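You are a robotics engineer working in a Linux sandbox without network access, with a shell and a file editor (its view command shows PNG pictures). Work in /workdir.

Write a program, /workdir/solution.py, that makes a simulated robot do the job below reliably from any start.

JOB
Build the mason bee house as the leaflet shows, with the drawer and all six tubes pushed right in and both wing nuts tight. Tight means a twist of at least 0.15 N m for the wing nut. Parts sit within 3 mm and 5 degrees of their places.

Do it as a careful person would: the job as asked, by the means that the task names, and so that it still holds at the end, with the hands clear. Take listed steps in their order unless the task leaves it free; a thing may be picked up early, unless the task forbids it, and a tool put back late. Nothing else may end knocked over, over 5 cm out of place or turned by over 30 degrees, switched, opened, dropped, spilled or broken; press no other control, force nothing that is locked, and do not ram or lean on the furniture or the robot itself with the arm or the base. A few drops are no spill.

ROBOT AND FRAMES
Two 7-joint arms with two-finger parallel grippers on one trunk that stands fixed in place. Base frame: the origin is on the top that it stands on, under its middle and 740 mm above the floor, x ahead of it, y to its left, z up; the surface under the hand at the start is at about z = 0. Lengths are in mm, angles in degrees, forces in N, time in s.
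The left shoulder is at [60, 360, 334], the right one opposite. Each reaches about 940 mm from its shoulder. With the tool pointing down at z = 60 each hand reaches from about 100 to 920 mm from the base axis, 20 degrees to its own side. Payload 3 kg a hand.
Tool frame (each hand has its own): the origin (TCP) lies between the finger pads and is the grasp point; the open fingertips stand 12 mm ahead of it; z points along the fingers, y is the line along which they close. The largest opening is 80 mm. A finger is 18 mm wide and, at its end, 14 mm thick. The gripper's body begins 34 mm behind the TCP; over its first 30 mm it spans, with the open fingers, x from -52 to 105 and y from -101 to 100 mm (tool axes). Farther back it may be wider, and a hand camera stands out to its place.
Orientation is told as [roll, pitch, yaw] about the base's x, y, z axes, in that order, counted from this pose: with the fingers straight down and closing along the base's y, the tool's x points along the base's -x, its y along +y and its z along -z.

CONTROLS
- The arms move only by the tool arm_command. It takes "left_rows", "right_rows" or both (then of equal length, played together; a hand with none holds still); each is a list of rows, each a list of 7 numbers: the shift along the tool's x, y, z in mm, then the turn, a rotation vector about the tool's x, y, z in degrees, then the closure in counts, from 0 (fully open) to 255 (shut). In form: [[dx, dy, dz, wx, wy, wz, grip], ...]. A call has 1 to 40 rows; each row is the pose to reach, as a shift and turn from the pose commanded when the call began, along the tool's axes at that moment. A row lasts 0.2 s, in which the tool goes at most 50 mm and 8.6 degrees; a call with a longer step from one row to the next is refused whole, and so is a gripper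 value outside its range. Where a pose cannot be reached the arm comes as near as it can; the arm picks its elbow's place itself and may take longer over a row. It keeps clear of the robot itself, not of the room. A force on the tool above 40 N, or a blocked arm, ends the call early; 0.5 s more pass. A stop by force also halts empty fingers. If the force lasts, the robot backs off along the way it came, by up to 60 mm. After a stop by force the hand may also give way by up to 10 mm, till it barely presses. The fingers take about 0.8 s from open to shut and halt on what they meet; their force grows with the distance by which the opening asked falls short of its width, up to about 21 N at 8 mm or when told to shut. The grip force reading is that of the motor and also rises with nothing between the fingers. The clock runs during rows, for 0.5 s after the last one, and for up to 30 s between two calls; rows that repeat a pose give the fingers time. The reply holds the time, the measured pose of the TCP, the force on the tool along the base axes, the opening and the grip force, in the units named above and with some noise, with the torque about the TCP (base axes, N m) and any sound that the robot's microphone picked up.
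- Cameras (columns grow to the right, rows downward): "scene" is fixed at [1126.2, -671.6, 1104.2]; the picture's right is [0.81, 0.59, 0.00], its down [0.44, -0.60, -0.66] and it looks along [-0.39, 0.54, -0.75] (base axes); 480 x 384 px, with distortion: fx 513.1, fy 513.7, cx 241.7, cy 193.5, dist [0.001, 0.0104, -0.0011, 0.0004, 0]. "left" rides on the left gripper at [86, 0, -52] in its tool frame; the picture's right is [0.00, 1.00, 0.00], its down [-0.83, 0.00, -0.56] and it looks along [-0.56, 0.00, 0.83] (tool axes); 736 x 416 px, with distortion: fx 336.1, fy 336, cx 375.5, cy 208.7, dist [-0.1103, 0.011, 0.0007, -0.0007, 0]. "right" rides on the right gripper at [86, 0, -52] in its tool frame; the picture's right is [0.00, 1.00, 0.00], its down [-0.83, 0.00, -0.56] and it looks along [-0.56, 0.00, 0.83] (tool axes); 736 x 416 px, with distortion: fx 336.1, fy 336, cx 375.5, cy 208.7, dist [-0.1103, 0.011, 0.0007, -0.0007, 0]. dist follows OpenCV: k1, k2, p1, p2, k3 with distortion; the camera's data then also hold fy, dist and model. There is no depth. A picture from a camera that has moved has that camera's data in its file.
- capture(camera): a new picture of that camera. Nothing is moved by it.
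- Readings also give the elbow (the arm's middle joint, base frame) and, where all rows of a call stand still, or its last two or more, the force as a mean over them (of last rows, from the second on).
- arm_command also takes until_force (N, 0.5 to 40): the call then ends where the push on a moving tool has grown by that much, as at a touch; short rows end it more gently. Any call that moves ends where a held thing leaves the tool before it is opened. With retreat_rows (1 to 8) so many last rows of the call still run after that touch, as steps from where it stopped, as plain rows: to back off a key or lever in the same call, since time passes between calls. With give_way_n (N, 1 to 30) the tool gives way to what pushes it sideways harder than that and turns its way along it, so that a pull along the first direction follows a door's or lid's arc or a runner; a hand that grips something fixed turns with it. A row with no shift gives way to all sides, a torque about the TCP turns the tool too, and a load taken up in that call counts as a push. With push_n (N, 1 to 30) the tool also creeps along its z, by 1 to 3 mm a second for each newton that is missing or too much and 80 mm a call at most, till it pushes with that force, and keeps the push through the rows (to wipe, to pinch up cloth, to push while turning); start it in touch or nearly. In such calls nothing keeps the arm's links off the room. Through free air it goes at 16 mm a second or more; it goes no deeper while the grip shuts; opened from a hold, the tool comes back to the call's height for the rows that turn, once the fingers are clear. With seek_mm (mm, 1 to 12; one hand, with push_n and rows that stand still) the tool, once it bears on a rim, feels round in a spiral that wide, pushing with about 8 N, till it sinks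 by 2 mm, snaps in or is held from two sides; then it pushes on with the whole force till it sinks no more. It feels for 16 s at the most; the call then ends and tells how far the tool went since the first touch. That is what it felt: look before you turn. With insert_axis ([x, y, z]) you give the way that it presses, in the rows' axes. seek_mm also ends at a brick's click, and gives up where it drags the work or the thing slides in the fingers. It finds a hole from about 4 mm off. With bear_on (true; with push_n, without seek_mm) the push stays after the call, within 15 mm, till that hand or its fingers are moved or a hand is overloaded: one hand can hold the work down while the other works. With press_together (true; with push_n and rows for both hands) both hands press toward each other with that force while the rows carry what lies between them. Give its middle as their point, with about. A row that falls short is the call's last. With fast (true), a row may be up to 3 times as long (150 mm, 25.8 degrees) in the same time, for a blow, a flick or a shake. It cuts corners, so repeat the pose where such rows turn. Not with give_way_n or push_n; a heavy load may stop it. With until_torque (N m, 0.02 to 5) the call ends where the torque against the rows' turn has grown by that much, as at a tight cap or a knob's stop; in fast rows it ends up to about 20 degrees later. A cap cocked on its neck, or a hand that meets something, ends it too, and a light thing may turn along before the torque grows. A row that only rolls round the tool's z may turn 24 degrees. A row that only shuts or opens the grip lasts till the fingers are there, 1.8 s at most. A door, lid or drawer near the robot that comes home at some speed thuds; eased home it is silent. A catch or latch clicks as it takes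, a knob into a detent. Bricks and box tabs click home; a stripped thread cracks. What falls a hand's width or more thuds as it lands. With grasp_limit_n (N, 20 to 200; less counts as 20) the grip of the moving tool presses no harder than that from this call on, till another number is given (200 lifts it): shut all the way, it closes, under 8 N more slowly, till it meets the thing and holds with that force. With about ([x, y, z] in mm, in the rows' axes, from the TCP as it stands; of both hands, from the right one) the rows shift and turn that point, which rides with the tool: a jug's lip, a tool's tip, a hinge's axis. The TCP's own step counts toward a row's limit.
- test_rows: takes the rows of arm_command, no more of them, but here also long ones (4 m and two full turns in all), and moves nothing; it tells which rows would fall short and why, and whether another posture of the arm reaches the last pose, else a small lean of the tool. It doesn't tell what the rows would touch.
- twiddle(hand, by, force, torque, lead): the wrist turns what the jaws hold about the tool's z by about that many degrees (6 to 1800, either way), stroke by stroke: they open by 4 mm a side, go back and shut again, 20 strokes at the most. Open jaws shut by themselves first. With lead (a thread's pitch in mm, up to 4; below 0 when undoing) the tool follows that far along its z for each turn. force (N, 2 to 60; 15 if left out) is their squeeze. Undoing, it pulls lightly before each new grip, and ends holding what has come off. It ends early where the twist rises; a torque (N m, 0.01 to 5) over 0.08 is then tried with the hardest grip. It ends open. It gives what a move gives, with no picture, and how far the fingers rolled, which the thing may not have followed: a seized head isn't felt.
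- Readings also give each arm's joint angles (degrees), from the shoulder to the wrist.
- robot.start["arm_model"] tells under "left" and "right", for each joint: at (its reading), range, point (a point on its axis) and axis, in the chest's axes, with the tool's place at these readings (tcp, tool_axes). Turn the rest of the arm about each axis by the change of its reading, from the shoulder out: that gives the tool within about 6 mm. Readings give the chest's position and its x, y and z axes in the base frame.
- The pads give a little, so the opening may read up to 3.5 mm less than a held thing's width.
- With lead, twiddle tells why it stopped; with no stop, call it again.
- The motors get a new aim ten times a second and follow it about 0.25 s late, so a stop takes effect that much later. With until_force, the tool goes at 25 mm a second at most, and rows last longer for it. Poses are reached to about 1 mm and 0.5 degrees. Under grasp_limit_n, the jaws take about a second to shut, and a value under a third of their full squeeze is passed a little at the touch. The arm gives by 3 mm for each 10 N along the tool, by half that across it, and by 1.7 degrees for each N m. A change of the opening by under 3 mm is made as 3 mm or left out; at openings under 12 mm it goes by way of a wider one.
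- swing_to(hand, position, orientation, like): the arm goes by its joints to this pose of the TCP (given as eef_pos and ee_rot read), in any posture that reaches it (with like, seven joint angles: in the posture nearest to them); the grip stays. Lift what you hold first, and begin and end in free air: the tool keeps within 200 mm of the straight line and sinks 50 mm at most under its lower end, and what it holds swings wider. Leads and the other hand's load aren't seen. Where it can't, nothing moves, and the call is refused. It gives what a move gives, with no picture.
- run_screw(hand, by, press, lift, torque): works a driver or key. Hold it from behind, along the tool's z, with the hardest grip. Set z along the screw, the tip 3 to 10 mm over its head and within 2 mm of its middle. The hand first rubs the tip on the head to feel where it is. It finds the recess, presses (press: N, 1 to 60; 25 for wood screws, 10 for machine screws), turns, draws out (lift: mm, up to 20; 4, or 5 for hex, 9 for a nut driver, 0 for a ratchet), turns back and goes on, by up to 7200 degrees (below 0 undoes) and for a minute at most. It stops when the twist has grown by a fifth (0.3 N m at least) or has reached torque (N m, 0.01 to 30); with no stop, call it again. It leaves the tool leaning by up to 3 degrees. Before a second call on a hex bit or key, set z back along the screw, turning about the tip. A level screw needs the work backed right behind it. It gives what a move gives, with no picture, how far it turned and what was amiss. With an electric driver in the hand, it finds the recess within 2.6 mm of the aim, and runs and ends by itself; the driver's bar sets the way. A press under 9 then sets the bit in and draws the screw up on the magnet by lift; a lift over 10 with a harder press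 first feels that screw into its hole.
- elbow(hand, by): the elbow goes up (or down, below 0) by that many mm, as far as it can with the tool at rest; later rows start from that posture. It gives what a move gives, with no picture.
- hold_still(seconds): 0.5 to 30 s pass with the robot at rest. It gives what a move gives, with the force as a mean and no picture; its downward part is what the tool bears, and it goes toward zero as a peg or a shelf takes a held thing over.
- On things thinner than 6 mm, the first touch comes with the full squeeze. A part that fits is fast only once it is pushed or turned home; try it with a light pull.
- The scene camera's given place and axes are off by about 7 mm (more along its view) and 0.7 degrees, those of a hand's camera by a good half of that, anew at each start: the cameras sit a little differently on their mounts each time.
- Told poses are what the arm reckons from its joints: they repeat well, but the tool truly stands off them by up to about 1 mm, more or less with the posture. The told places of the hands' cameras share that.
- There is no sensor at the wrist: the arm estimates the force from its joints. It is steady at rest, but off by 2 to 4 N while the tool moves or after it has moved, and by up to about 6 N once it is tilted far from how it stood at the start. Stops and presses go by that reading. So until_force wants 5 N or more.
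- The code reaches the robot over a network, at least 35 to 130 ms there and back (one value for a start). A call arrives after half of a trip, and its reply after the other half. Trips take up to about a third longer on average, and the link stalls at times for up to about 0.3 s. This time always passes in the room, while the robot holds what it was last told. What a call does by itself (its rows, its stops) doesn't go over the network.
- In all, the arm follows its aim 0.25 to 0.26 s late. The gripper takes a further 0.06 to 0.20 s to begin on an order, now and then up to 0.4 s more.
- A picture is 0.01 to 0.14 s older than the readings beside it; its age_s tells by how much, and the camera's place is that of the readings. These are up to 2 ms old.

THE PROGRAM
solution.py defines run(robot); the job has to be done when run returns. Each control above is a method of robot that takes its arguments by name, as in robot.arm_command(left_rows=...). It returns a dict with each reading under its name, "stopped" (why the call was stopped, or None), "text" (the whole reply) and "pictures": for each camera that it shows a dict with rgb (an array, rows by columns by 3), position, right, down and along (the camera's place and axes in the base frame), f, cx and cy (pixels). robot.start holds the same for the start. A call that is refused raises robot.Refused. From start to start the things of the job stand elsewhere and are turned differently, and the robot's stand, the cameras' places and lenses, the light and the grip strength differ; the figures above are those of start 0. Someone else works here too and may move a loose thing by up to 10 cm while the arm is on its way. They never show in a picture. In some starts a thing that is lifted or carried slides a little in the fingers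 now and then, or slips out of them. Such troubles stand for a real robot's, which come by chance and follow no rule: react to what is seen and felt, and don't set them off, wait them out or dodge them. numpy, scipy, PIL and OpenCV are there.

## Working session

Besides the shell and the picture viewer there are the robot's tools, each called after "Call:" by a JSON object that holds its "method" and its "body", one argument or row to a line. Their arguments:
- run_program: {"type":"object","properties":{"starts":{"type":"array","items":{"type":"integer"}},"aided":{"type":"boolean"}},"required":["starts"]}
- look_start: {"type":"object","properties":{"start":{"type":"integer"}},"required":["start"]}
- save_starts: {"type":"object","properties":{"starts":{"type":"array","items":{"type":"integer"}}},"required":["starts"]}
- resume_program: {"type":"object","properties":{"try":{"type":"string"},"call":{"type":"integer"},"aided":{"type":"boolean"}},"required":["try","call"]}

Start 0 reads:
time_s: 0.0
left_eef_pos: [588.0, 156.1, 290.2]
left_ee_rot: [0.0, -0.1, 0.0]
left_ft_force: [0.0, 0.0, 0.0]
left_wrist_torque: [0.0, 0.0, 0.0]
left_finger_gap: 79.9
left_grip_force: 0.2
left_joint angles: [16.7, 5.5, 4.5, 118.1, -0.6, 56.4, 21.5]
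left_elbow: [165.0, 322.1, 641.0]
right_eef_pos: [476.5, -295.2, 313.8]
right_ee_rot: [0.0, 0.0, 0.0]
right_ft_force: [0.0, 0.0, 0.0]
right_wrist_torque: [0.0, 0.0, 0.0]
right_finger_gap: 79.9
right_grip_force: 0.0
right_joint angles: [4.8, -20.6, 3.8, 143.3, 1.6, 57.3, 7.6]
right_elbow: [25.1, -357.0, 659.1]
chest position: [0.2, -0.0, 334.1]
chest axes: [[1.0, 0.0, 0.0], [0.0, 1.0, 0.0], [0.0, 0.0, 1.0]]
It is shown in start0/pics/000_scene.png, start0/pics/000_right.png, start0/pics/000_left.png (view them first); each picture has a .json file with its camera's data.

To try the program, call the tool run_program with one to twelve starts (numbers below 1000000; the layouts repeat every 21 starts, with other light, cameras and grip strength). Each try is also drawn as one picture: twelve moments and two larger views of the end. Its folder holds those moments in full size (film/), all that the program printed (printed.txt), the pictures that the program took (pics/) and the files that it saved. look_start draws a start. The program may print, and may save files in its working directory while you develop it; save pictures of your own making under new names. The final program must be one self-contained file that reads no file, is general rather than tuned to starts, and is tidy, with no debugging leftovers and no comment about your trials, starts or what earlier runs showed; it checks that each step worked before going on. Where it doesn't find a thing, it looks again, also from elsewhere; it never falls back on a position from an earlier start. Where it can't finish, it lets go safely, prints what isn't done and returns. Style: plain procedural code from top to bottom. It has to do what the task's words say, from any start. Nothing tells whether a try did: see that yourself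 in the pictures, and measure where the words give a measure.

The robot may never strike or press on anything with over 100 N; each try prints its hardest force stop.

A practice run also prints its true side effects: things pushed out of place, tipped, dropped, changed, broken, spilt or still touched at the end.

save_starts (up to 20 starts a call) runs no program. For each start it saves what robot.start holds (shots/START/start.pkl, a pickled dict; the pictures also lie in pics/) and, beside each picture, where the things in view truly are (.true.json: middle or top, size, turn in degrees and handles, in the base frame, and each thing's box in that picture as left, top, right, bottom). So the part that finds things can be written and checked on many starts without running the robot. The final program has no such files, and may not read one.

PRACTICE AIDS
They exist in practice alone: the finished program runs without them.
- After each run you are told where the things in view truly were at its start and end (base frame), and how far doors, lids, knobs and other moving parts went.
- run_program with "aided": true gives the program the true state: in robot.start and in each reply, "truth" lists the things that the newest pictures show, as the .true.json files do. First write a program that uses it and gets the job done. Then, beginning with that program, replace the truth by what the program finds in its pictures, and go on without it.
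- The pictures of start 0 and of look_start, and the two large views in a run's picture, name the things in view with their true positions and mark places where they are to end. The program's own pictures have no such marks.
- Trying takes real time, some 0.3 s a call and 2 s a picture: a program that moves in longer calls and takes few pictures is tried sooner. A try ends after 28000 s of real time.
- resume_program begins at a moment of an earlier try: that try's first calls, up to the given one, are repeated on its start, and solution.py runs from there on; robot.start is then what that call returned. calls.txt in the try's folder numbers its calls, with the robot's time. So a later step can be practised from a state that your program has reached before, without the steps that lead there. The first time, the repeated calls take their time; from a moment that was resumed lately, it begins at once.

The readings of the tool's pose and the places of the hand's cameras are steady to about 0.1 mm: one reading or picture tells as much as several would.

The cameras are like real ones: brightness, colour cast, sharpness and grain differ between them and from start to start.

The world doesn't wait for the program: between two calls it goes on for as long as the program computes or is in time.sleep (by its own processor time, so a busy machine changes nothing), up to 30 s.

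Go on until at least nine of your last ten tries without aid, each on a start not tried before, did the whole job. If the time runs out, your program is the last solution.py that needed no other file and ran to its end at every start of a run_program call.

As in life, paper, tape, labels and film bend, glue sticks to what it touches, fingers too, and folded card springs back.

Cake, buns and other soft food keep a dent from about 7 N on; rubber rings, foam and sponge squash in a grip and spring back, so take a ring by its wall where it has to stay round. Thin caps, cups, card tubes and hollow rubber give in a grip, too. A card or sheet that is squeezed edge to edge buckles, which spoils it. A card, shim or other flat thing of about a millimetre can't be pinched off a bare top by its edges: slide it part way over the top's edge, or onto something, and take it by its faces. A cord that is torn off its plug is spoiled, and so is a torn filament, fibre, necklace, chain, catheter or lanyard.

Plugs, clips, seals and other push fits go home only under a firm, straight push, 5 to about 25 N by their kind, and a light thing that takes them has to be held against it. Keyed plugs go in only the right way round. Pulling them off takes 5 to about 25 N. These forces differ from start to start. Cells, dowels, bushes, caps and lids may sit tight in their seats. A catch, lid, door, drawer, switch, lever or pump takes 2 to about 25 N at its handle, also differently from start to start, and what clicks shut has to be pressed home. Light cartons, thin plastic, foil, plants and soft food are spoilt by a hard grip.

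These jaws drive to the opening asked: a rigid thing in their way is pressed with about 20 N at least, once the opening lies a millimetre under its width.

```bash
cd /workdir; ls -laR . | head -50; cat start0/pics/*.json; nproc; free -g; python3 -c "import cv2, scipy, numpy; print(cv2.__version__, scipy.__version__, numpy.__version__)"
```

```text
.:
total 16
drwxr-xr-x  4 agent agent 4096 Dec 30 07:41 .
drwxr-xr-x 22 root  root  4096 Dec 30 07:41 ..
drwxr-xr-x  2 agent agent 4096 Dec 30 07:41 pics
drwxr-xr-x  3 agent agent 4096 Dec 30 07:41 start0

./pics:
total 8
drwxr-xr-x 2 agent agent 4096 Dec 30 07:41 .
drwxr-xr-x 4 agent agent 4096 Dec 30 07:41 ..

./start0:
total 12
drwxr-xr-x 3 agent agent 4096 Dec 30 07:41 .
drwxr-xr-x 4 agent agent 4096 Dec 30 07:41 ..
drwxr-xr-x 2 agent agent 4096 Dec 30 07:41 pics

./start0/pics:
total 1116
drwxr-xr-x 2 agent agent   4096 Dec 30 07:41 .
drwxr-xr-x 3 agent agent   4096 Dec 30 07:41 ..
-rw-r--r-- 1 agent agent    271 Jan  1  1970 000_left.json
-rw-r--r-- 1 agent agent 409999 Jan  1  1970 000_left.png
-rw-r--r-- 1 agent agent    272 Jan  1  1970 000_right.json
-rw-r--r-- 1 agent agent 418114 Jan  1  1970 000_right.png
-rw-r--r-- 1 agent agent    273 Jan  1  1970 000_scene.json
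-rw-r--r-- 1 agent agent 285678 Jan  1  1970 000_scene.png
{"position": [501.7, 156.3, 342.3], "right": [-0.0028, 1.0, -0.0003], "down": [0.8265, 0.0025, 0.5629], "along": [0.5629, 0.0014, -0.8265], "f": 336.1, "cx": 375.5, "cy": 208.7, "fy": 336.0, "dist": [-0.1103, 0.011, 0.0007, -0.0007, 0], "model": "radial", "age_s": 0.085}{"position": [391.0, -294.9, 365.5], "right": [-0.0027, 1.0, -0.0007], "down": [0.8274, 0.0027, 0.5617], "along": [0.5617, 0.0009, -0.8274], "f": 336.1, "cx": 375.5, "cy": 208.7, "fy": 336.0, "dist": [-0.1103, 0.011, 0.0007, -0.0007, 0], "model": "radial", "age_s": 0.067}{"position": [1126.2, -671.6, 1104.2], "right": [0.8076, 0.5897, 0.0], "down": [0.4416, -0.6047, -0.6628], "along": [-0.3909, 0.5353, -0.7488], "f": 513.1, "cx": 241.7, "cy": 193.5, "fy": 513.7, "dist": [0.001, 0.0104, -0.0011, 0.0004, 0], "model": "radial", "age_s": 0.07}2
               total        used        free      shared  buff/cache   available
Mem:               3           0           3           0           0           3
Swap:              0           0           0
4.12.0 1.16.1 2.3.5
```

View /workdir/start0/pics/000_scene.png

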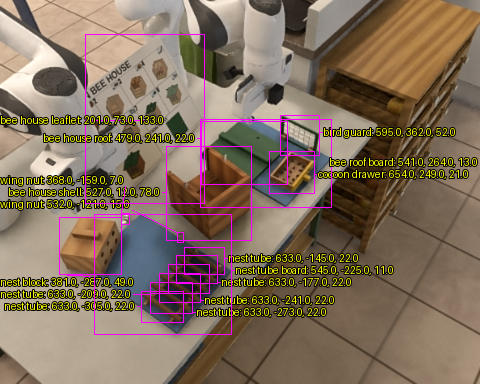

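View /workdir/start0/pics/000_left.png

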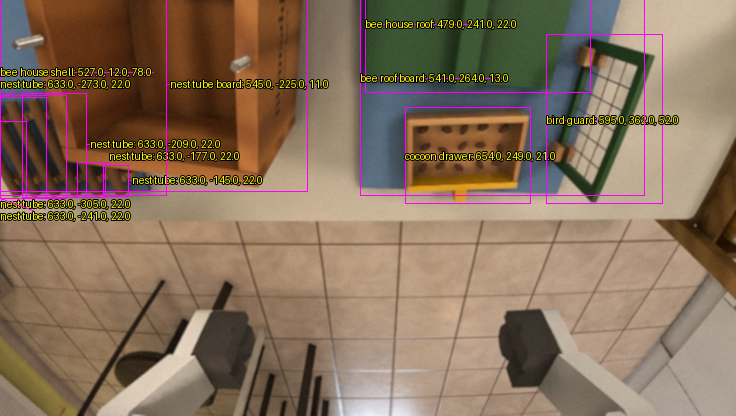

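View /workdir/start0/pics/000_right.png

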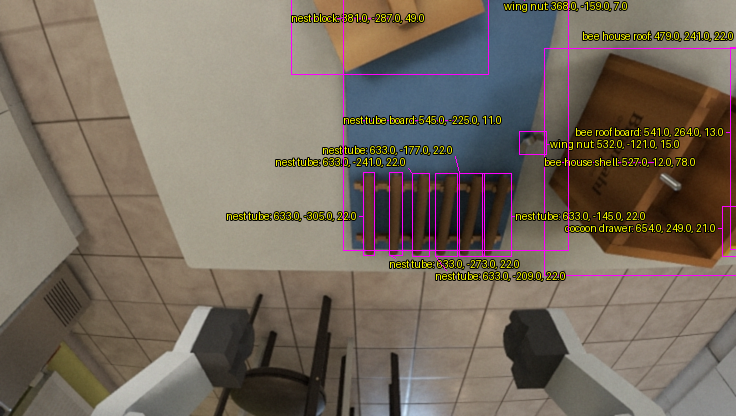

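Call:
{"method": "save_starts", "body": {
  "starts": [0,1,2,3,4,5,6,7,8,9,10,11,12,13,14,15,16,17,18,19]
}}

```text
shots/0: start.pkl, pics/000_scene.true.json, pics/000_right.true.json, pics/000_left.true.json
shots/1: start.pkl, pics/000_scene.true.json, pics/000_right.true.json, pics/000_left.true.json
shots/2: start.pkl, pics/000_scene.true.json, pics/000_right.true.json, pics/000_left.true.json
shots/3: start.pkl, pics/000_scene.true.json, pics/000_right.true.json, pics/000_left.true.json
shots/4: start.pkl, pics/000_scene.true.json, pics/000_right.true.json, pics/000_left.true.json
shots/5: start.pkl, pics/000_scene.true.json, pics/000_right.true.json, pics/000_left.true.json
shots/6: start.pkl, pics/000_scene.true.json, pics/000_right.true.json, pics/000_left.true.json
shots/7: start.pkl, pics/000_scene.true.json, pics/000_right.true.json, pics/000_left.true.json
shots/8: start.pkl, pics/000_scene.true.json, pics/000_right.true.json, pics/000_left.true.json
shots/9: start.pkl, pics/000_scene.true.json, pics/000_right.true.json, pics/000_left.true.json
shots/10: start.pkl, pics/000_scene.true.json, pics/000_right.true.json, pics/000_left.true.json
shots/11: start.pkl, pics/000_scene.true.json, pics/000_right.true.json, pics/000_left.true.json
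shots/12: start.pkl, pics/000_scene.true.json, pics/000_right.true.json, pics/000_left.true.json
shots/13: start.pkl, pics/000_scene.true.json, pics/000_right.true.json, pics/000_left.true.json
shots/14: start.pkl, pics/000_scene.true.json, pics/000_right.true.json, pics/000_left.true.json
shots/15: start.pkl, pics/000_scene.true.json, pics/000_right.true.json, pics/000_left.true.json
shots/16: start.pkl, pics/000_scene.true.json, pics/000_right.true.json, pics/000_left.true.json
shots/17: start.pkl, pics/000_scene.true.json, pics/000_right.true.json, pics/000_left.true.json
shots/18: start.pkl, pics/000_scene.true.json, pics/000_right.true.json, pics/000_left.true.json
shots/19: start.pkl, pics/000_scene.true.json, pics/000_right.true.json, pics/000_left.true.json
```

```bash
cd /workdir; ls -R shots/0; cat shots/0/pics/000_scene.true.json; echo; python3 -c "
import pickle
d=pickle.load(open('shots/0/start.pkl','rb'))
for k,v in d.items():
    if k=='pictures':
        for c,p in v.items(): print(c,{a:(b if a!='rgb' else b.shape) for a,b in p.items()})
    else: print(k,repr(v))
"
```

```text
shots/0:
pics
start.pkl

shots/0/pics:
000_left.json
000_left.png
000_left.true.json
000_right.json
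000_right.png
000_right.true.json
000_scene.json
000_scene.png
000_scene.true.json
{"time_s": 0.0, "things": [{"name": "bee house shell", "centre": [527.0, 12.0, 78.0], "size": [150.0, 165.0, 156.0], "yaw": -100.0, "tilt": 0, "foot_top_z": [0.0, 156.0], "box": [166, 146, 251, 240]}, {"name": "cocoon drawer", "centre": [654.0, 249.0, 21.0], "size": [120.0, 100.0, 26.0], "yaw": 93.0, "tilt": 0, "foot_top_z": [8.0, 34.0], "box": [269, 151, 314, 193]}, {"name": "nest block", "centre": [381.0, -287.0, 49.0], "size": [120.0, 100.0, 84.0], "yaw": 114.0, "tilt": 6, "foot_top_z": [0.0, 99.0], "box": [59, 217, 121, 274]}, {"name": "nest tube", "centre": [633.0, -305.0, 22.0], "size": [13.0, 120.0, 13.0], "yaw": 90.0, "tilt": 0, "foot_top_z": [16.0, 29.0], "box": [141, 291, 183, 322]}, {"name": "nest tube", "centre": [633.0, -273.0, 22.0], "size": [13.0, 120.0, 13.0], "yaw": 90.0, "tilt": 0, "foot_top_z": [16.0, 29.0], "box": [150, 282, 192, 313]}, {"name": "nest tube", "centre": [633.0, -241.0, 22.0], "size": [13.0, 120.0, 13.0], "yaw": 90.0, "tilt": 0, "foot_top_z": [16.0, 29.0], "box": [159, 273, 200, 302]}, {"name": "nest tube", "centre": [633.0, -209.0, 22.0], "size": [13.0, 120.0, 13.0], "yaw": 90.0, "tilt": 0, "foot_top_z": [16.0, 29.0], "box": [168, 264, 209, 293]}, {"name": "nest tube", "centre": [633.0, -177.0, 22.0], "size": [13.0, 120.0, 13.0], "yaw": 90.0, "tilt": 0, "foot_top_z": [16.0, 29.0], "box": [176, 255, 217, 283]}, {"name": "nest tube", "centre": [633.0, -145.0, 22.0], "size": [13.0, 120.0, 13.0], "yaw": 90.0, "tilt": 0, "foot_top_z": [16.0, 29.0], "box": [184, 247, 224, 274]}, {"name": "bird guard", "centre": [595.0, 362.0, 52.0], "size": [132.0, 6.0, 87.0], "yaw": 178.0, "tilt": 0, "foot_top_z": [8.0, 95.0], "box": [280, 115, 319, 155]}, {"name": "bee house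 roof", "centre": [479.0, 241.0, 22.0], "size": [180.0, 190.0, 28.0], "yaw": 88.0, "tilt": 0, "foot_top_z": [8.0, 36.0], "box": [201, 121, 287, 184]}, {"name": "wing nut", "centre": [532.0, -121.0, 15.0], "size": [33.0, 14.0, 17.0], "yaw": 128.0, "tilt": 90, "foot_top_z": [8.0, 22.0], "box": [177, 232, 183, 242]}, {"name": "wing nut", "centre": [368.0, -159.0, 7.0], "size": [33.0, 14.0, 17.0], "yaw": 114.0, "tilt": 90, "foot_top_z": [-5.0, 18.0], "box": [121, 213, 129, 224]}, {"name": "bee roof board", "centre": [541.0, 264.0, 13.0], "size": [240.0, 320.0, 26.0], "yaw": 88.0, "tilt": 0, "foot_top_z": [0.0, 26.0], "box": [200, 119, 331, 207]}, {"name": "nest tube board", "centre": [545.0, -225.0, 11.0], "size": [210.0, 310.0, 22.0], "yaw": 90.0, "tilt": 0, "foot_top_z": [0.0, 22.0], "box": [94, 214, 231, 334]}, {"name": "bee house leaflet", "centre": [201.0, 73.0, 133.0], "size": [420.0, 193.0, 265.0], "yaw": 94.0, "tilt": 0, "foot_top_z": [0.0, 265.0], "box": [85, 34, 204, 203]}]}
stopped None
text 'time_s: 0.0\nleft_eef_pos: [588.0, 156.1, 290.2]\nleft_ee_rot: [0.0, -0.1, 0.0]\nleft_ft_force: [0.0, 0.0, 0.0]\nleft_wrist_torque: [0.0, 0.0, 0.0]\nleft_finger_gap: 79.9\nleft_grip_force: 0.2\nleft_joint angles: [16.7, 5.5, 4.5, 118.1, -0.6, 56.4, 21.5]\nleft_elbow: [165.0, 322.1, 641.0]\nright_eef_pos: [476.5, -295.2, 313.8]\nright_ee_rot: [0.0, 0.0, 0.0]\nright_ft_force: [0.0, 0.0, 0.0]\nright_wrist_torque: [0.0, 0.0, 0.0]\nright_finger_gap: 79.9\nright_grip_force: 0.0\nright_joint angles: [4.8, -20.6, 3.8, 143.3, 1.6, 57.3, 7.6]\nright_elbow: [25.1, -357.0, 659.1]\nchest position: [0.2, -0.0, 334.1]\nchest axes: [[1.0, 0.0, 0.0], [0.0, 1.0, 0.0], [0.0, 0.0, 1.0]]'
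time_s 0.0
left_eef_pos [588.0, 156.1, 290.2]
left_ee_rot [0.0, -0.1, 0.0]
left_ft_force [0.0, 0.0, 0.0]
left_wrist_torque [0.0, 0.0, 0.0]
left_finger_gap 79.9
left_grip_force 0.2
left_joint angles [16.7, 5.5, 4.5, 118.1, -0.6, 56.4, 21.5]
left_elbow [165.0, 322.1, 641.0]
right_eef_pos [476.5, -295.2, 313.8]
right_ee_rot [0.0, 0.0, 0.0]
right_ft_force [0.0, 0.0, 0.0]
right_wrist_torque [0.0, 0.0, 0.0]
right_finger_gap 79.9
right_grip_force 0.0
right_joint angles [4.8, -20.6, 3.8, 143.3, 1.6, 57.3, 7.6]
right_elbow [25.1, -357.0, 659.1]
chest position [0.2, -0.0, 334.1]
chest axes [[1.0, 0.0, 0.0], [0.0, 1.0, 0.0], [0.0, 0.0, 1.0]]
scene {'position': array([1126.2, -671.6, 1104.2]), 'right': array([0.8076, 0.5897, 0.    ]), 'down': array([ 0.4416, -0.6047, -0.6628]), 'along': array([-0.3909,  0.5353, -0.7488]), 'f': 513.1, 'cx': 241.7, 'cy': 193.5, 'fy': 513.7, 'dist': array([ 0.001 ,  0.0104, -0.0011,  0.0004,  0.    ]), 'model': 'radial', 'age_s': 0.07, 'rgb': (384, 480, 3)}
right {'position': array([ 391. , -294.9,  365.5]), 'right': array([-2.7e-03,  1.0e+00, -7.0e-04]), 'down': array([0.8274, 0.0027, 0.5617]), 'along': array([ 0.5617,  0.0009, -0.8274]), 'f': 336.1, 'cx': 375.5, 'cy': 208.7, 'fy': 336.0, 'dist': array([-0.1103,  0.011 ,  0.0007, -0.0007,  0.    ]), 'model': 'radial', 'age_s': 0.067, 'rgb': (416, 736, 3)}
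left {'position': array([501.7, 156.3, 342.3]), 'right': array([-2.8e-03,  1.0e+00, -3.0e-04]), 'down': array([0.8265, 0.0025, 0.5629]), 'along': array([ 0.5629,  0.0014, -0.8265]), 'f': 336.1, 'cx': 375.5, 'cy': 208.7, 'fy': 336.0, 'dist': array([-0.1103,  0.011 ,  0.0007, -0.0007,  0.    ]), 'model': 'radial', 'age_s': 0.085, 'rgb': (416, 736, 3)}
arm_model {'left': {'at': [16.67, 5.46, 4.55, 118.13, -0.57, 56.36, 21.53], 'range': [[-164.0, 164.0], [-99.0, 99.0], [-164.0, 164.0], [6.0, 174.0], [-164.0, 164.0], [-33.0, 179.0], [-209.0, 119.0]], 'point': [[60.0, 360.0, 0.0], [60.0, 360.0, 0.0], [88.8, 351.4, 314.6], [165.4, 321.6, 306.8], [505.8, 188.4, 163.2], [505.8, 188.4, 163.2], [587.8, 156.2, 56.3]], 'axis': [[0.0, 0.0, -1.0], [0.2868, 0.958, 0.0], [-0.0912, 0.0273, -0.9955], [0.3615, 0.9323, -0.0075], [-0.7753, 0.3051, 0.553], [0.3667, 0.9304, 0.0008], [-0.0014, -0.0003, 1.0]], 'slides': [False, False, False, False, False, False, False], 'tcp': [588.0, 156.2, -43.7], 'tool_axes': [[-1.0, -0.0004, -0.0014], [-0.0004, 1.0, 0.0003], [0.0014, 0.0003, -1.0]]}, 'right': {'at': [4.84, -20.64, 3.85, 143.29, 1.6, 57.32, 7.56], 'range': [[-164.0, 164.0], [-99.0, 99.0], [-164.0, 164.0], [6.0, 174.0], [-164.0, 164.0], [-33.0, 179.0], [-209.0, 119.0]], 'point': [[60.0, -360.0, 0.0], [60.0, -360.0, 0.0], [-51.0, -369.4, 295.7], [25.3, -357.4, 324.8], [389.5, -306.6, 186.8], [389.5, -306.6, 186.8], [476.7, -295.1, 79.8]], 'axis': [[0.0, 0.0, 1.0], [-0.0844, 0.9964, 0.0], [-0.3513, -0.0298, 0.9358], [-0.1467, 0.9889, -0.0236], [0.8344, 0.1109, -0.54], [-0.1318, 0.9913, -0.0001], [-0.0001, -0.0001, -1.0]], 'slides': [False, False, False, False, False, False, False], 'tcp': [476.7, -295.1, -20.2], 'tool_axes': [[-1.0, -0.0002, 0.0001], [-0.0002, 1.0, -0.0001], [-0.0001, -0.0001, -1.0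]]}}
```

```bash
cd /workdir; python3 -c "
from PIL import Image
im=Image.open('shots/0/pics/000_scene.png'); print(im.size)
im.resize((1440,1152),Image.LANCZOS).save('/tmp/a.png')
ims=[Image.open(f'shots/{i}/pics/000_scene.png') for i in range(20)]
for k in range(2):
  W=Image.new('RGB',(480*4,384*3))
  for i,m in enumerate(ims[k*12:k*12+12]): W.paste(m,((i%4)*480,(i//4)*384))
  W.save(f'/tmp/m{k}.png')
"
python3 - <<'E'
import json,pickle
for i in range(20):
    t=json.load(open(f'/workdir/shots/{i}/pics/000_scene.true.json'))['things']
    d=pickle.load(open(f'/workdir/shots/{i}/start.pkl','rb'))
    print('---',i,d['left_eef_pos'],d['right_eef_pos'],d['chest position'],d['scene']['position'])
    nt=0
    for x in t:
        if x['name']=='nest tube':
            nt+=1
            if nt>1: continue
        print('  ',x['name'],[int(v) for v in x['centre']],[int(v) for v in x['size']],x['yaw'],x['tilt'],x['foot_top_z'])
E
```

```text
(480, 384)Traceback (most recent call last):
  File "<stdin>", line 5, in <module>
KeyError: 'scene'
```

View /tmp/a.png

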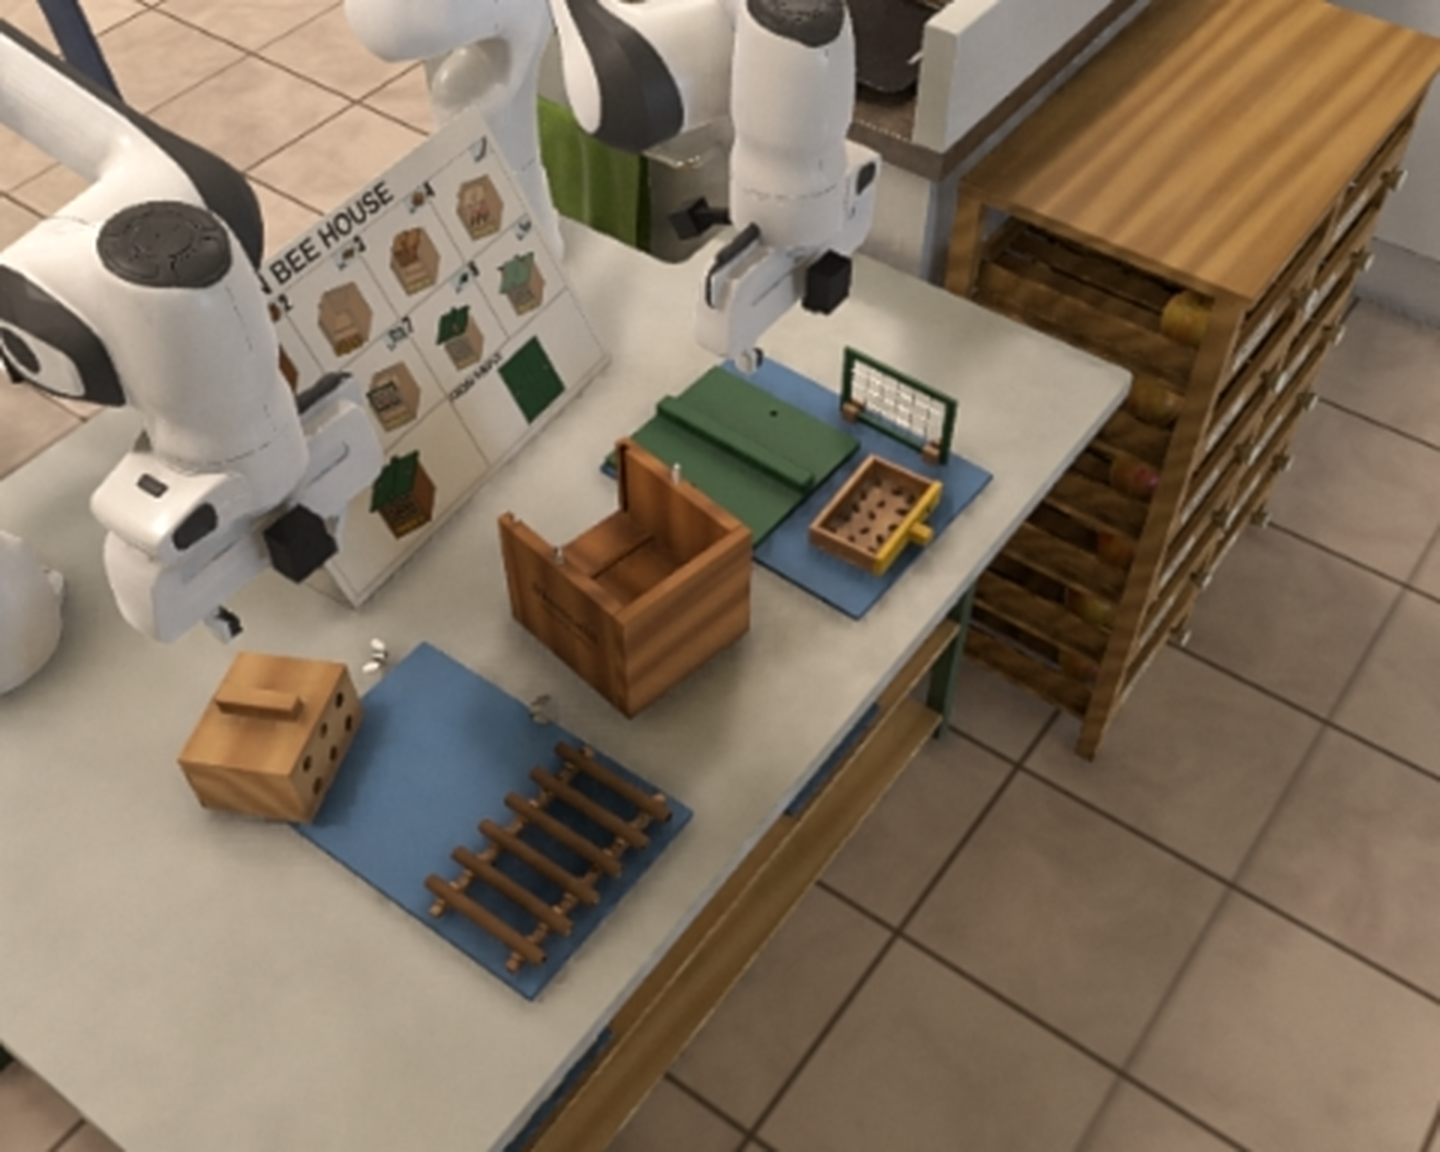

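View /tmp/m0.png

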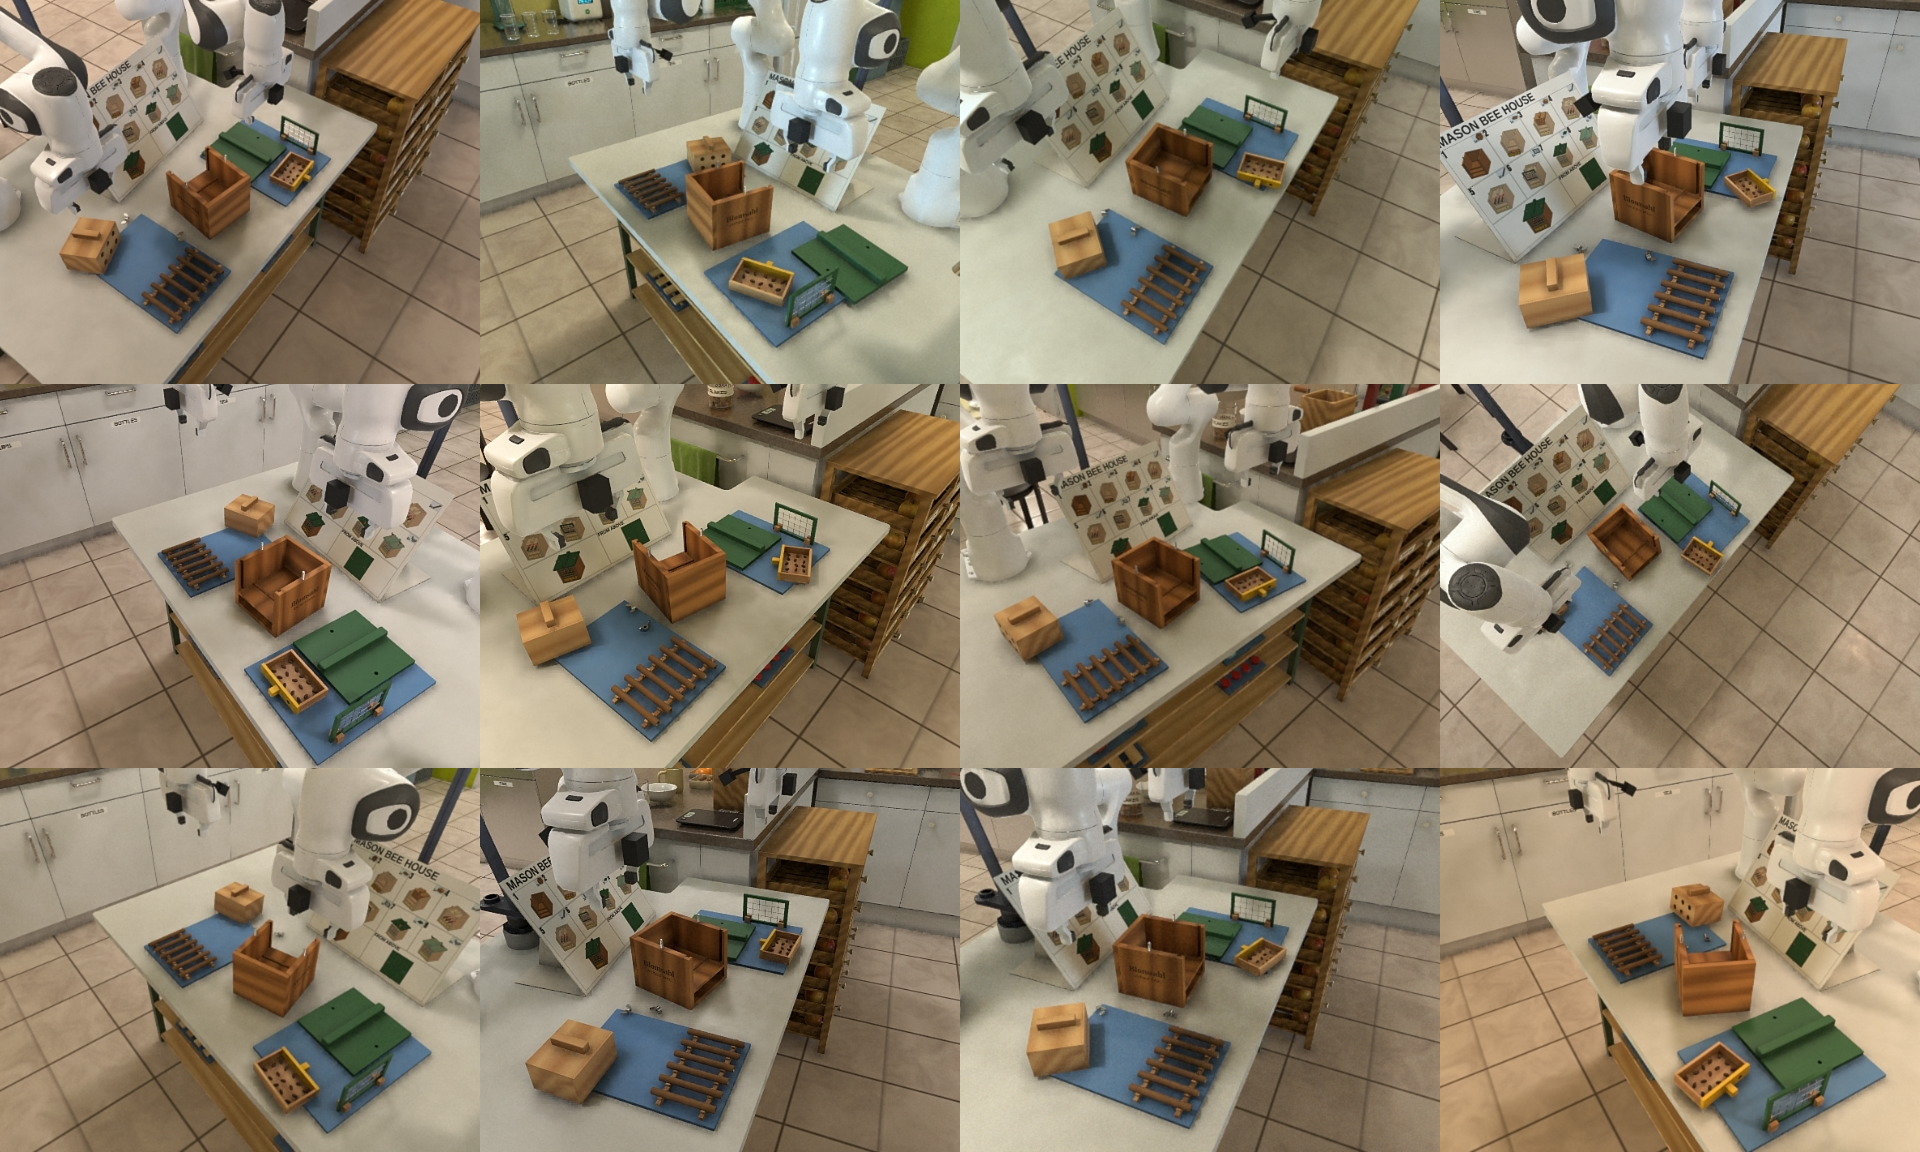

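```bash
cd /workdir; python3 - <<'E'
import json,pickle
import numpy as np
from collections import defaultdict
T=defaultdict(list)
for i in range(20):
    d=pickle.load(open(f'/workdir/shots/{i}/start.pkl','rb'))
    print(i,d['left_eef_pos'],d['left_ee_rot'],d['right_eef_pos'],d['right_ee_rot'],d['chest position'],d['pictures']['scene']['position'],d['pictures']['left']['f'],d['pictures']['left']['rgb'].shape,d['pictures']['scene']['rgb'].shape)
    seen=set()
    for c in ['scene','left','right']:
      t=json.load(open(f'/workdir/shots/{i}/pics/000_{c}.true.json'))['things']
      nt=0
      for x in t:
        key=(x['name'],tuple(x['centre']))
        if key in seen: continue
        seen.add(key)
        if x['name']=='nest tube':
            nt+=1
            if nt>1 or c!='scene': continue
        T[x['name']].append(f"{i}:{int(x['centre'][0])},{int(x['centre'][1])},{int(x['centre'][2])} y{int(x['yaw'])} t{x['tilt']}")
for k,v in T.items():
    print(k); print('   ',' | '.join(v))
E
```

```text
0 [588.0, 156.1, 290.2] [0.0, -0.1, 0.0] [476.5, -295.2, 313.8] [0.0, 0.0, 0.0] [0.2, -0.0, 334.1] [1126.2 -671.6 1104.2] 336.1 (416, 736, 3) (384, 480, 3)
1 [515.7, 288.3, 290.5] [0.0, 0.0, 0.0] [589.8, -268.8, 290.6] [0.0, 0.0, 0.0] [0.0, 0.1, 334.0] [1069.4  731.6  663.5] 336.1 (416, 736, 3) (384, 480, 3)
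2 [659.6, 143.0, 334.6] [0.0, 0.0, 0.0] [416.1, -353.9, 391.6] [0.0, 0.0, 0.0] [0.2, -0.0, 334.0] [ 884.  -582.1  867.6] 336.1 (416, 736, 3) (384, 480, 3)
3 [537.0, 180.7, 285.4] [0.0, 0.0, 0.0] [596.9, -220.0, 352.9] [0.0, 0.0, 0.1] [-0.1, -0.1, 333.9] [ 813.7 -688.3  665.8] 336.1 (416, 736, 3) (384, 480, 3)
4 [493.1, 205.9, 318.9] [0.1, 0.1, -0.1] [580.4, -236.2, 366.8] [-0.1, 0.0, -0.1] [0.1, 0.0, 334.1] [989.8 638.9 729.8] 336.1 (416, 736, 3) (384, 480, 3)
5 [616.2, 321.2, 366.0] [0.0, 0.0, 0.0] [575.3, -233.8, 377.5] [0.0, 0.0, 0.0] [0.1, 0.2, 334.1] [1039.7 -512.7  715.5] 336.1 (416, 736, 3) (384, 480, 3)
6 [638.0, 109.9, 345.1] [0.0, 0.0, 0.0] [433.4, -325.7, 360.9] [0.1, -0.1, 0.0] [-0.0, -0.1, 334.1] [1188.3 -548.5  706.5] 336.1 (416, 736, 3) (384, 480, 3)
7 [546.9, 113.1, 355.6] [0.0, 0.0, 0.0] [555.1, -311.2, 326.3] [0.0, 0.0, 0.0] [-0.1, -0.1, 334.1] [ 854.7 -200.  1048.9] 336.1 (416, 736, 3) (384, 480, 3)
8 [551.2, 98.4, 308.4] [0.0, 0.0, 0.0] [542.2, -319.7, 347.4] [0.0, 0.0, 0.0] [0.0, -0.1, 334.1] [1030.8  490.9  738.8] 336.1 (416, 736, 3) (384, 480, 3)
9 [626.0, 137.9, 374.3] [0.0, 0.0, -0.1] [509.5, -286.0, 367.4] [0.1, 0.1, -0.1] [-0.0, 0.2, 333.8] [ 854.5 -791.   635.6] 336.1 (416, 736, 3) (384, 480, 3)
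10 [478.6, 78.4, 385.2] [-0.1, 0.1, 0.0] [486.9, -290.3, 307.5] [0.0, 0.0, 0.0] [0.1, 0.2, 333.9] [ 883.6 -755.7  639.6] 336.1 (416, 736, 3) (384, 480, 3)
11 [483.1, 261.8, 288.7] [0.0, 0.0, 0.1] [622.7, -318.5, 296.5] [0.0, 0.0, 0.0] [-0.1, 0.3, 333.9] [977.9 689.1 670.5] 336.1 (416, 736, 3) (384, 480, 3)
12 [499.5, 202.3, 357.4] [0.0, 0.0, 0.0] [532.7, -181.0, 321.9] [0.0, 0.0, 0.0] [-0.1, 0.1, 333.9] [ 987.2 -567.1  687.2] 336.1 (416, 736, 3) (384, 480, 3)
13 [501.6, 186.9, 325.0] [0.0, 0.0, 0.0] [482.6, -206.1, 392.7] [0.0, 0.0, -0.1] [0.0, -0.1, 334.0] [ 962.4 -649.4  633.9] 336.1 (416, 736, 3) (384, 480, 3)
14 [557.4, 265.4, 362.8] [0.0, -0.2, -0.2] [594.2, -204.9, 361.3] [0.0, 0.0, 0.0] [-0.2, 0.1, 334.2] [1302.1 1012.3 1341.5] 336.1 (416, 736, 3) (384, 480, 3)
15 [622.9, 97.7, 316.0] [0.0, -0.1, 0.0] [469.8, -352.4, 390.2] [-0.2, 0.0, 0.0] [-0.1, 0.1, 334.1] [ 991.  -595.7  748.9] 336.1 (416, 736, 3) (384, 480, 3)
16 [522.9, 130.5, 324.0] [0.0, 0.0, 0.0] [559.0, -353.5, 324.9] [0.0, 0.0, -0.1] [0.2, 0.1, 334.1] [1031.2  519.6  742.6] 336.1 (416, 736, 3) (384, 480, 3)
17 [493.3, 157.7, 333.1] [0.0, 0.0, -0.1] [525.0, -196.5, 323.8] [0.0, 0.0, -0.1] [-0.0, 0.1, 334.2] [1051.6   27.5 1357.5] 336.1 (416, 736, 3) (384, 480, 3)
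18 [536.2, 63.5, 300.5] [0.0, 0.1, 0.1] [516.2, -400.1, 366.7] [0.0, 0.0, 0.2] [0.1, -0.1, 334.0] [ 525.4 -930.4  565.7] 336.1 (416, 736, 3) (384, 480, 3)
19 [634.1, 117.5, 376.6] [-0.1, -0.1, 0.1] [426.5, -332.5, 306.4] [0.0, 0.0, 0.1] [-0.1, 0.1, 334.1] [ 970.9 -687.7  685.2] 336.1 (416, 736, 3) (384, 480, 3)
bee house shell
    0:527,12,78 y-100 t0 | 1:542,73,78 y-100 t0 | 2:483,-67,78 y94 t0 | 3:476,63,78 y79 t0 | 4:522,69,78 y96 t0 | 5:468,43,78 y-105 t0 | 6:499,-98,78 y98 t0 | 7:469,-31,78 y84 t0 | 8:504,-30,78 y-73 t0 | 9:479,-21,78 y77 t0 | 10:478,-36,78 y93 t0 | 11:526,54,78 y-24 t0 | 12:475,60,78 y90 t0 | 13:519,51,78 y84 t0 | 14:492,62,78 y-154 t0 | 15:467,-57,78 y7 t0 | 16:514,-22,78 y84 t0 | 17:520,59,78 y-158 t0 | 18:417,-22,78 y43 t0 | 19:477,-46,78 y14 t0
cocoon drawer
    0:654,249,21 y93 t0 | 1:612,286,21 y-62 t0 | 2:675,80,21 y13 t0 | 3:669,228,21 y138 t0 | 4:649,275,21 y90 t0 | 5:629,288,21 y-62 t0 | 6:638,121,21 y83 t0 | 7:677,115,21 y-175 t0 | 8:670,199,21 y-97 t0 | 9:664,189,21 y-94 t0 | 10:665,136,21 y-109 t0 | 11:667,278,21 y-169 t0 | 12:622,214,21 y-86 t0 | 13:652,257,21 y61 t0 | 14:649,275,21 y90 t0 | 15:645,129,21 y-168 t0 | 16:650,168,21 y103 t0 | 17:673,315,21 y-101 t0 | 18:679,11,21 y50 t0 | 19:672,111,21 y-116 t0
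nest block
    0:381,-287,49 y114 t6 | 1:400,-210,50 y161 t0 | 2:407,-352,50 y-37 t0 | 3:399,-259,50 y-144 t0 | 4:397,-260,50 y-66 t0 | 5:373,-244,49 y-112 t6 | 6:410,-411,50 y3 t0 | 7:396,-355,50 y81 t0 | 8:371,-350,48 y-77 t6 | 9:417,-355,50 y-91 t0 | 10:399,-319,50 y-56 t0 | 11:380,-235,49 y92 t8 | 12:430,-203,50 y90 t0 | 13:433,-263,50 y-11 t0 | 14:412,-190,50 y7 t0 | 15:429,-313,50 y144 t0 | 16:379,-349,49 y10 t6 | 17:421,-231,50 y-41 t0 | 18:137,-201,50 y-25 t0 | 19:403,-345,50 y-81 t0
nest tube
    0:633,-305,22 y90 t0 | 1:633,-255,22 y90 t0 | 2:633,-405,22 y90 t0 | 3:633,-255,22 y90 t0 | 4:633,-255,22 y90 t0 | 5:633,-255,22 y90 t0 | 6:633,-405,22 y90 t0 | 7:633,-355,22 y90 t0 | 8:633,-355,22 y90 t0 | 9:633,-355,22 y90 t0 | 10:633,-355,22 y90 t0 | 11:633,-255,22 y90 t0 | 12:633,-255,22 y90 t0 | 13:633,-255,22 y90 t0 | 14:633,-255,22 y90 t0 | 15:633,-355,22 y90 t0 | 16:633,-355,22 y90 t0 | 17:633,-255,22 y90 t0 | 18:267,-345,22 y45 t0 | 19:633,-355,22 y90 t0
bird guard
    0:595,362,52 y178 t0 | 1:590,402,52 y179 t0 | 2:595,260,52 y180 t0 | 3:592,411,52 y178 t0 | 4:595,410,52 y-180 t0 | 5:559,409,52 y180 t0 | 6:602,262,52 y173 t0 | 7:613,306,52 y176 t0 | 8:578,313,52 y177 t0 | 9:595,310,52 y180 t0 | 10:595,310,52 y180 t0 | 11:590,405,52 y178 t0 | 12:554,407,52 y179 t0 | 13:565,408,52 y-180 t0 | 14:595,410,52 y-180 t0 | 15:580,314,52 y178 t0 | 16:586,310,52 y176 t0 | 17:595,410,52 y180 t0 | 18:711,152,52 y135 t0 | 19:595,310,52 y180 t0
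bee house roof
    0:479,241,22 y88 t0 | 1:411,357,22 y-3 t0 | 2:484,135,22 y90 t0 | 3:475,291,22 y88 t0 | 4:484,285,22 y90 t0 | 5:448,284,22 y90 t0 | 6:476,153,22 y83 t0 | 7:495,188,22 y86 t0 | 8:460,195,22 y87 t0 | 9:484,185,22 y90 t0 | 10:484,185,22 y90 t0 | 11:474,284,22 y88 t0 | 12:442,284,22 y89 t0 | 13:455,283,22 y90 t0 | 14:484,285,22 y90 t0 | 15:464,194,22 y88 t0 | 16:466,193,22 y86 t0 | 17:484,285,22 y90 t0 | 18:540,238,22 y130 t0 | 19:484,185,22 y90 t0
wing nut
    0:532,-121,15 y128 t90 | 0:368,-159,7 y114 t90 | 1:508,-59,7 y80 t90 | 2:487,-240,15 y93 t90 | 2:386,-234,7 y117 t84 | 3:519,-94,15 y140 t90 | 3:356,-114,7 y-173 t90 | 4:500,-105,16 y90 t0 | 4:443,-112,15 y-124 t90 | 5:500,-105,16 y90 t0 | 5:429,-83,15 y-18 t90 | 6:509,-224,15 y-27 t90 | 6:384,-248,7 y137 t85 | 7:515,-148,7 y122 t90 | 7:345,-202,7 y-170 t90 | 8:478,-180,15 y-44 t90 | 8:350,-179,7 y-39 t90 | 9:475,-144,7 y-19 t90 | 9:418,-174,15 y-91 t90 | 10:550,-142,7 y7 t90 | 10:406,-196,15 y-39 t90 | 11:500,-105,16 y90 t0 | 11:430,-105,16 y90 t0 | 12:527,-56,7 y118 t90 | 12:443,-94,15 y-123 t90 | 13:530,-72,15 y92 t90 | 13:426,-91,15 y160 t90 | 14:516,-78,15 y-73 t90 | 15:525,-192,15 y10 t90 | 15:350,-187,7 y163 t90 | 16:550,-144,7 y55 t90 | 16:407,-201,15 y28 t90 | 17:501,-78,15 y68 t90 | 17:430,-105,16 y90 t0 | 18:322,-153,15 y173 t90 | 18:230,-67,15 y-107 t90 | 19:500,-205,16 y90 t0 | 19:464,-215,15 y87 t90
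bee roof board
    0:541,264,13 y88 t0 | 1:538,303,13 y89 t0 | 2:545,160,13 y90 t0 | 3:537,313,13 y88 t0 | 4:545,310,13 y90 t0 | 5:509,309,13 y90 t0 | 6:540,169,13 y83 t0 | 7:557,209,13 y86 t0 | 8:522,217,13 y87 t0 | 9:545,210,13 y90 t0 | 10:545,210,13 y90 t0 | 11:536,307,13 y88 t0 | 12:503,308,13 y89 t0 | 13:516,308,13 y90 t0 | 14:545,310,13 y90 t0 | 15:526,216,13 y88 t0 | 16:529,214,13 y86 t0 | 17:545,310,13 y90 t0 | 18:605,117,13 y45 t0 | 19:545,210,13 y90 t0
nest tube board
    0:545,-225,11 y90 t0 | 1:545,-175,11 y90 t0 | 2:545,-325,11 y90 t0 | 3:545,-175,11 y90 t0 | 4:545,-175,11 y90 t0 | 5:545,-175,11 y90 t0 | 6:545,-325,11 y90 t0 | 7:545,-275,11 y90 t0 | 8:545,-275,11 y90 t0 | 9:545,-275,11 y90 t0 | 10:545,-275,11 y90 t0 | 11:545,-175,11 y90 t0 | 12:545,-175,11 y90 t0 | 13:545,-175,11 y90 t0 | 14:545,-175,11 y90 t0 | 15:545,-275,11 y90 t0 | 16:545,-275,11 y90 t0 | 17:545,-175,11 y90 t0 | 19:545,-275,11 y90 t0
bee house leaflet
    0:201,73,133 y94 t0 | 3:182,20,133 y82 t0 | 4:206,-6,133 y88 t0 | 8:163,47,133 y88 t0 | 10:199,55,133 y92 t0 | 11:200,-9,133 y85 t0 | 13:198,8,133 y80 t0 | 16:187,9,133 y83 t0 | 17:172,-47,133 y89 t0 | 18:232,268,133 y51 t0
```

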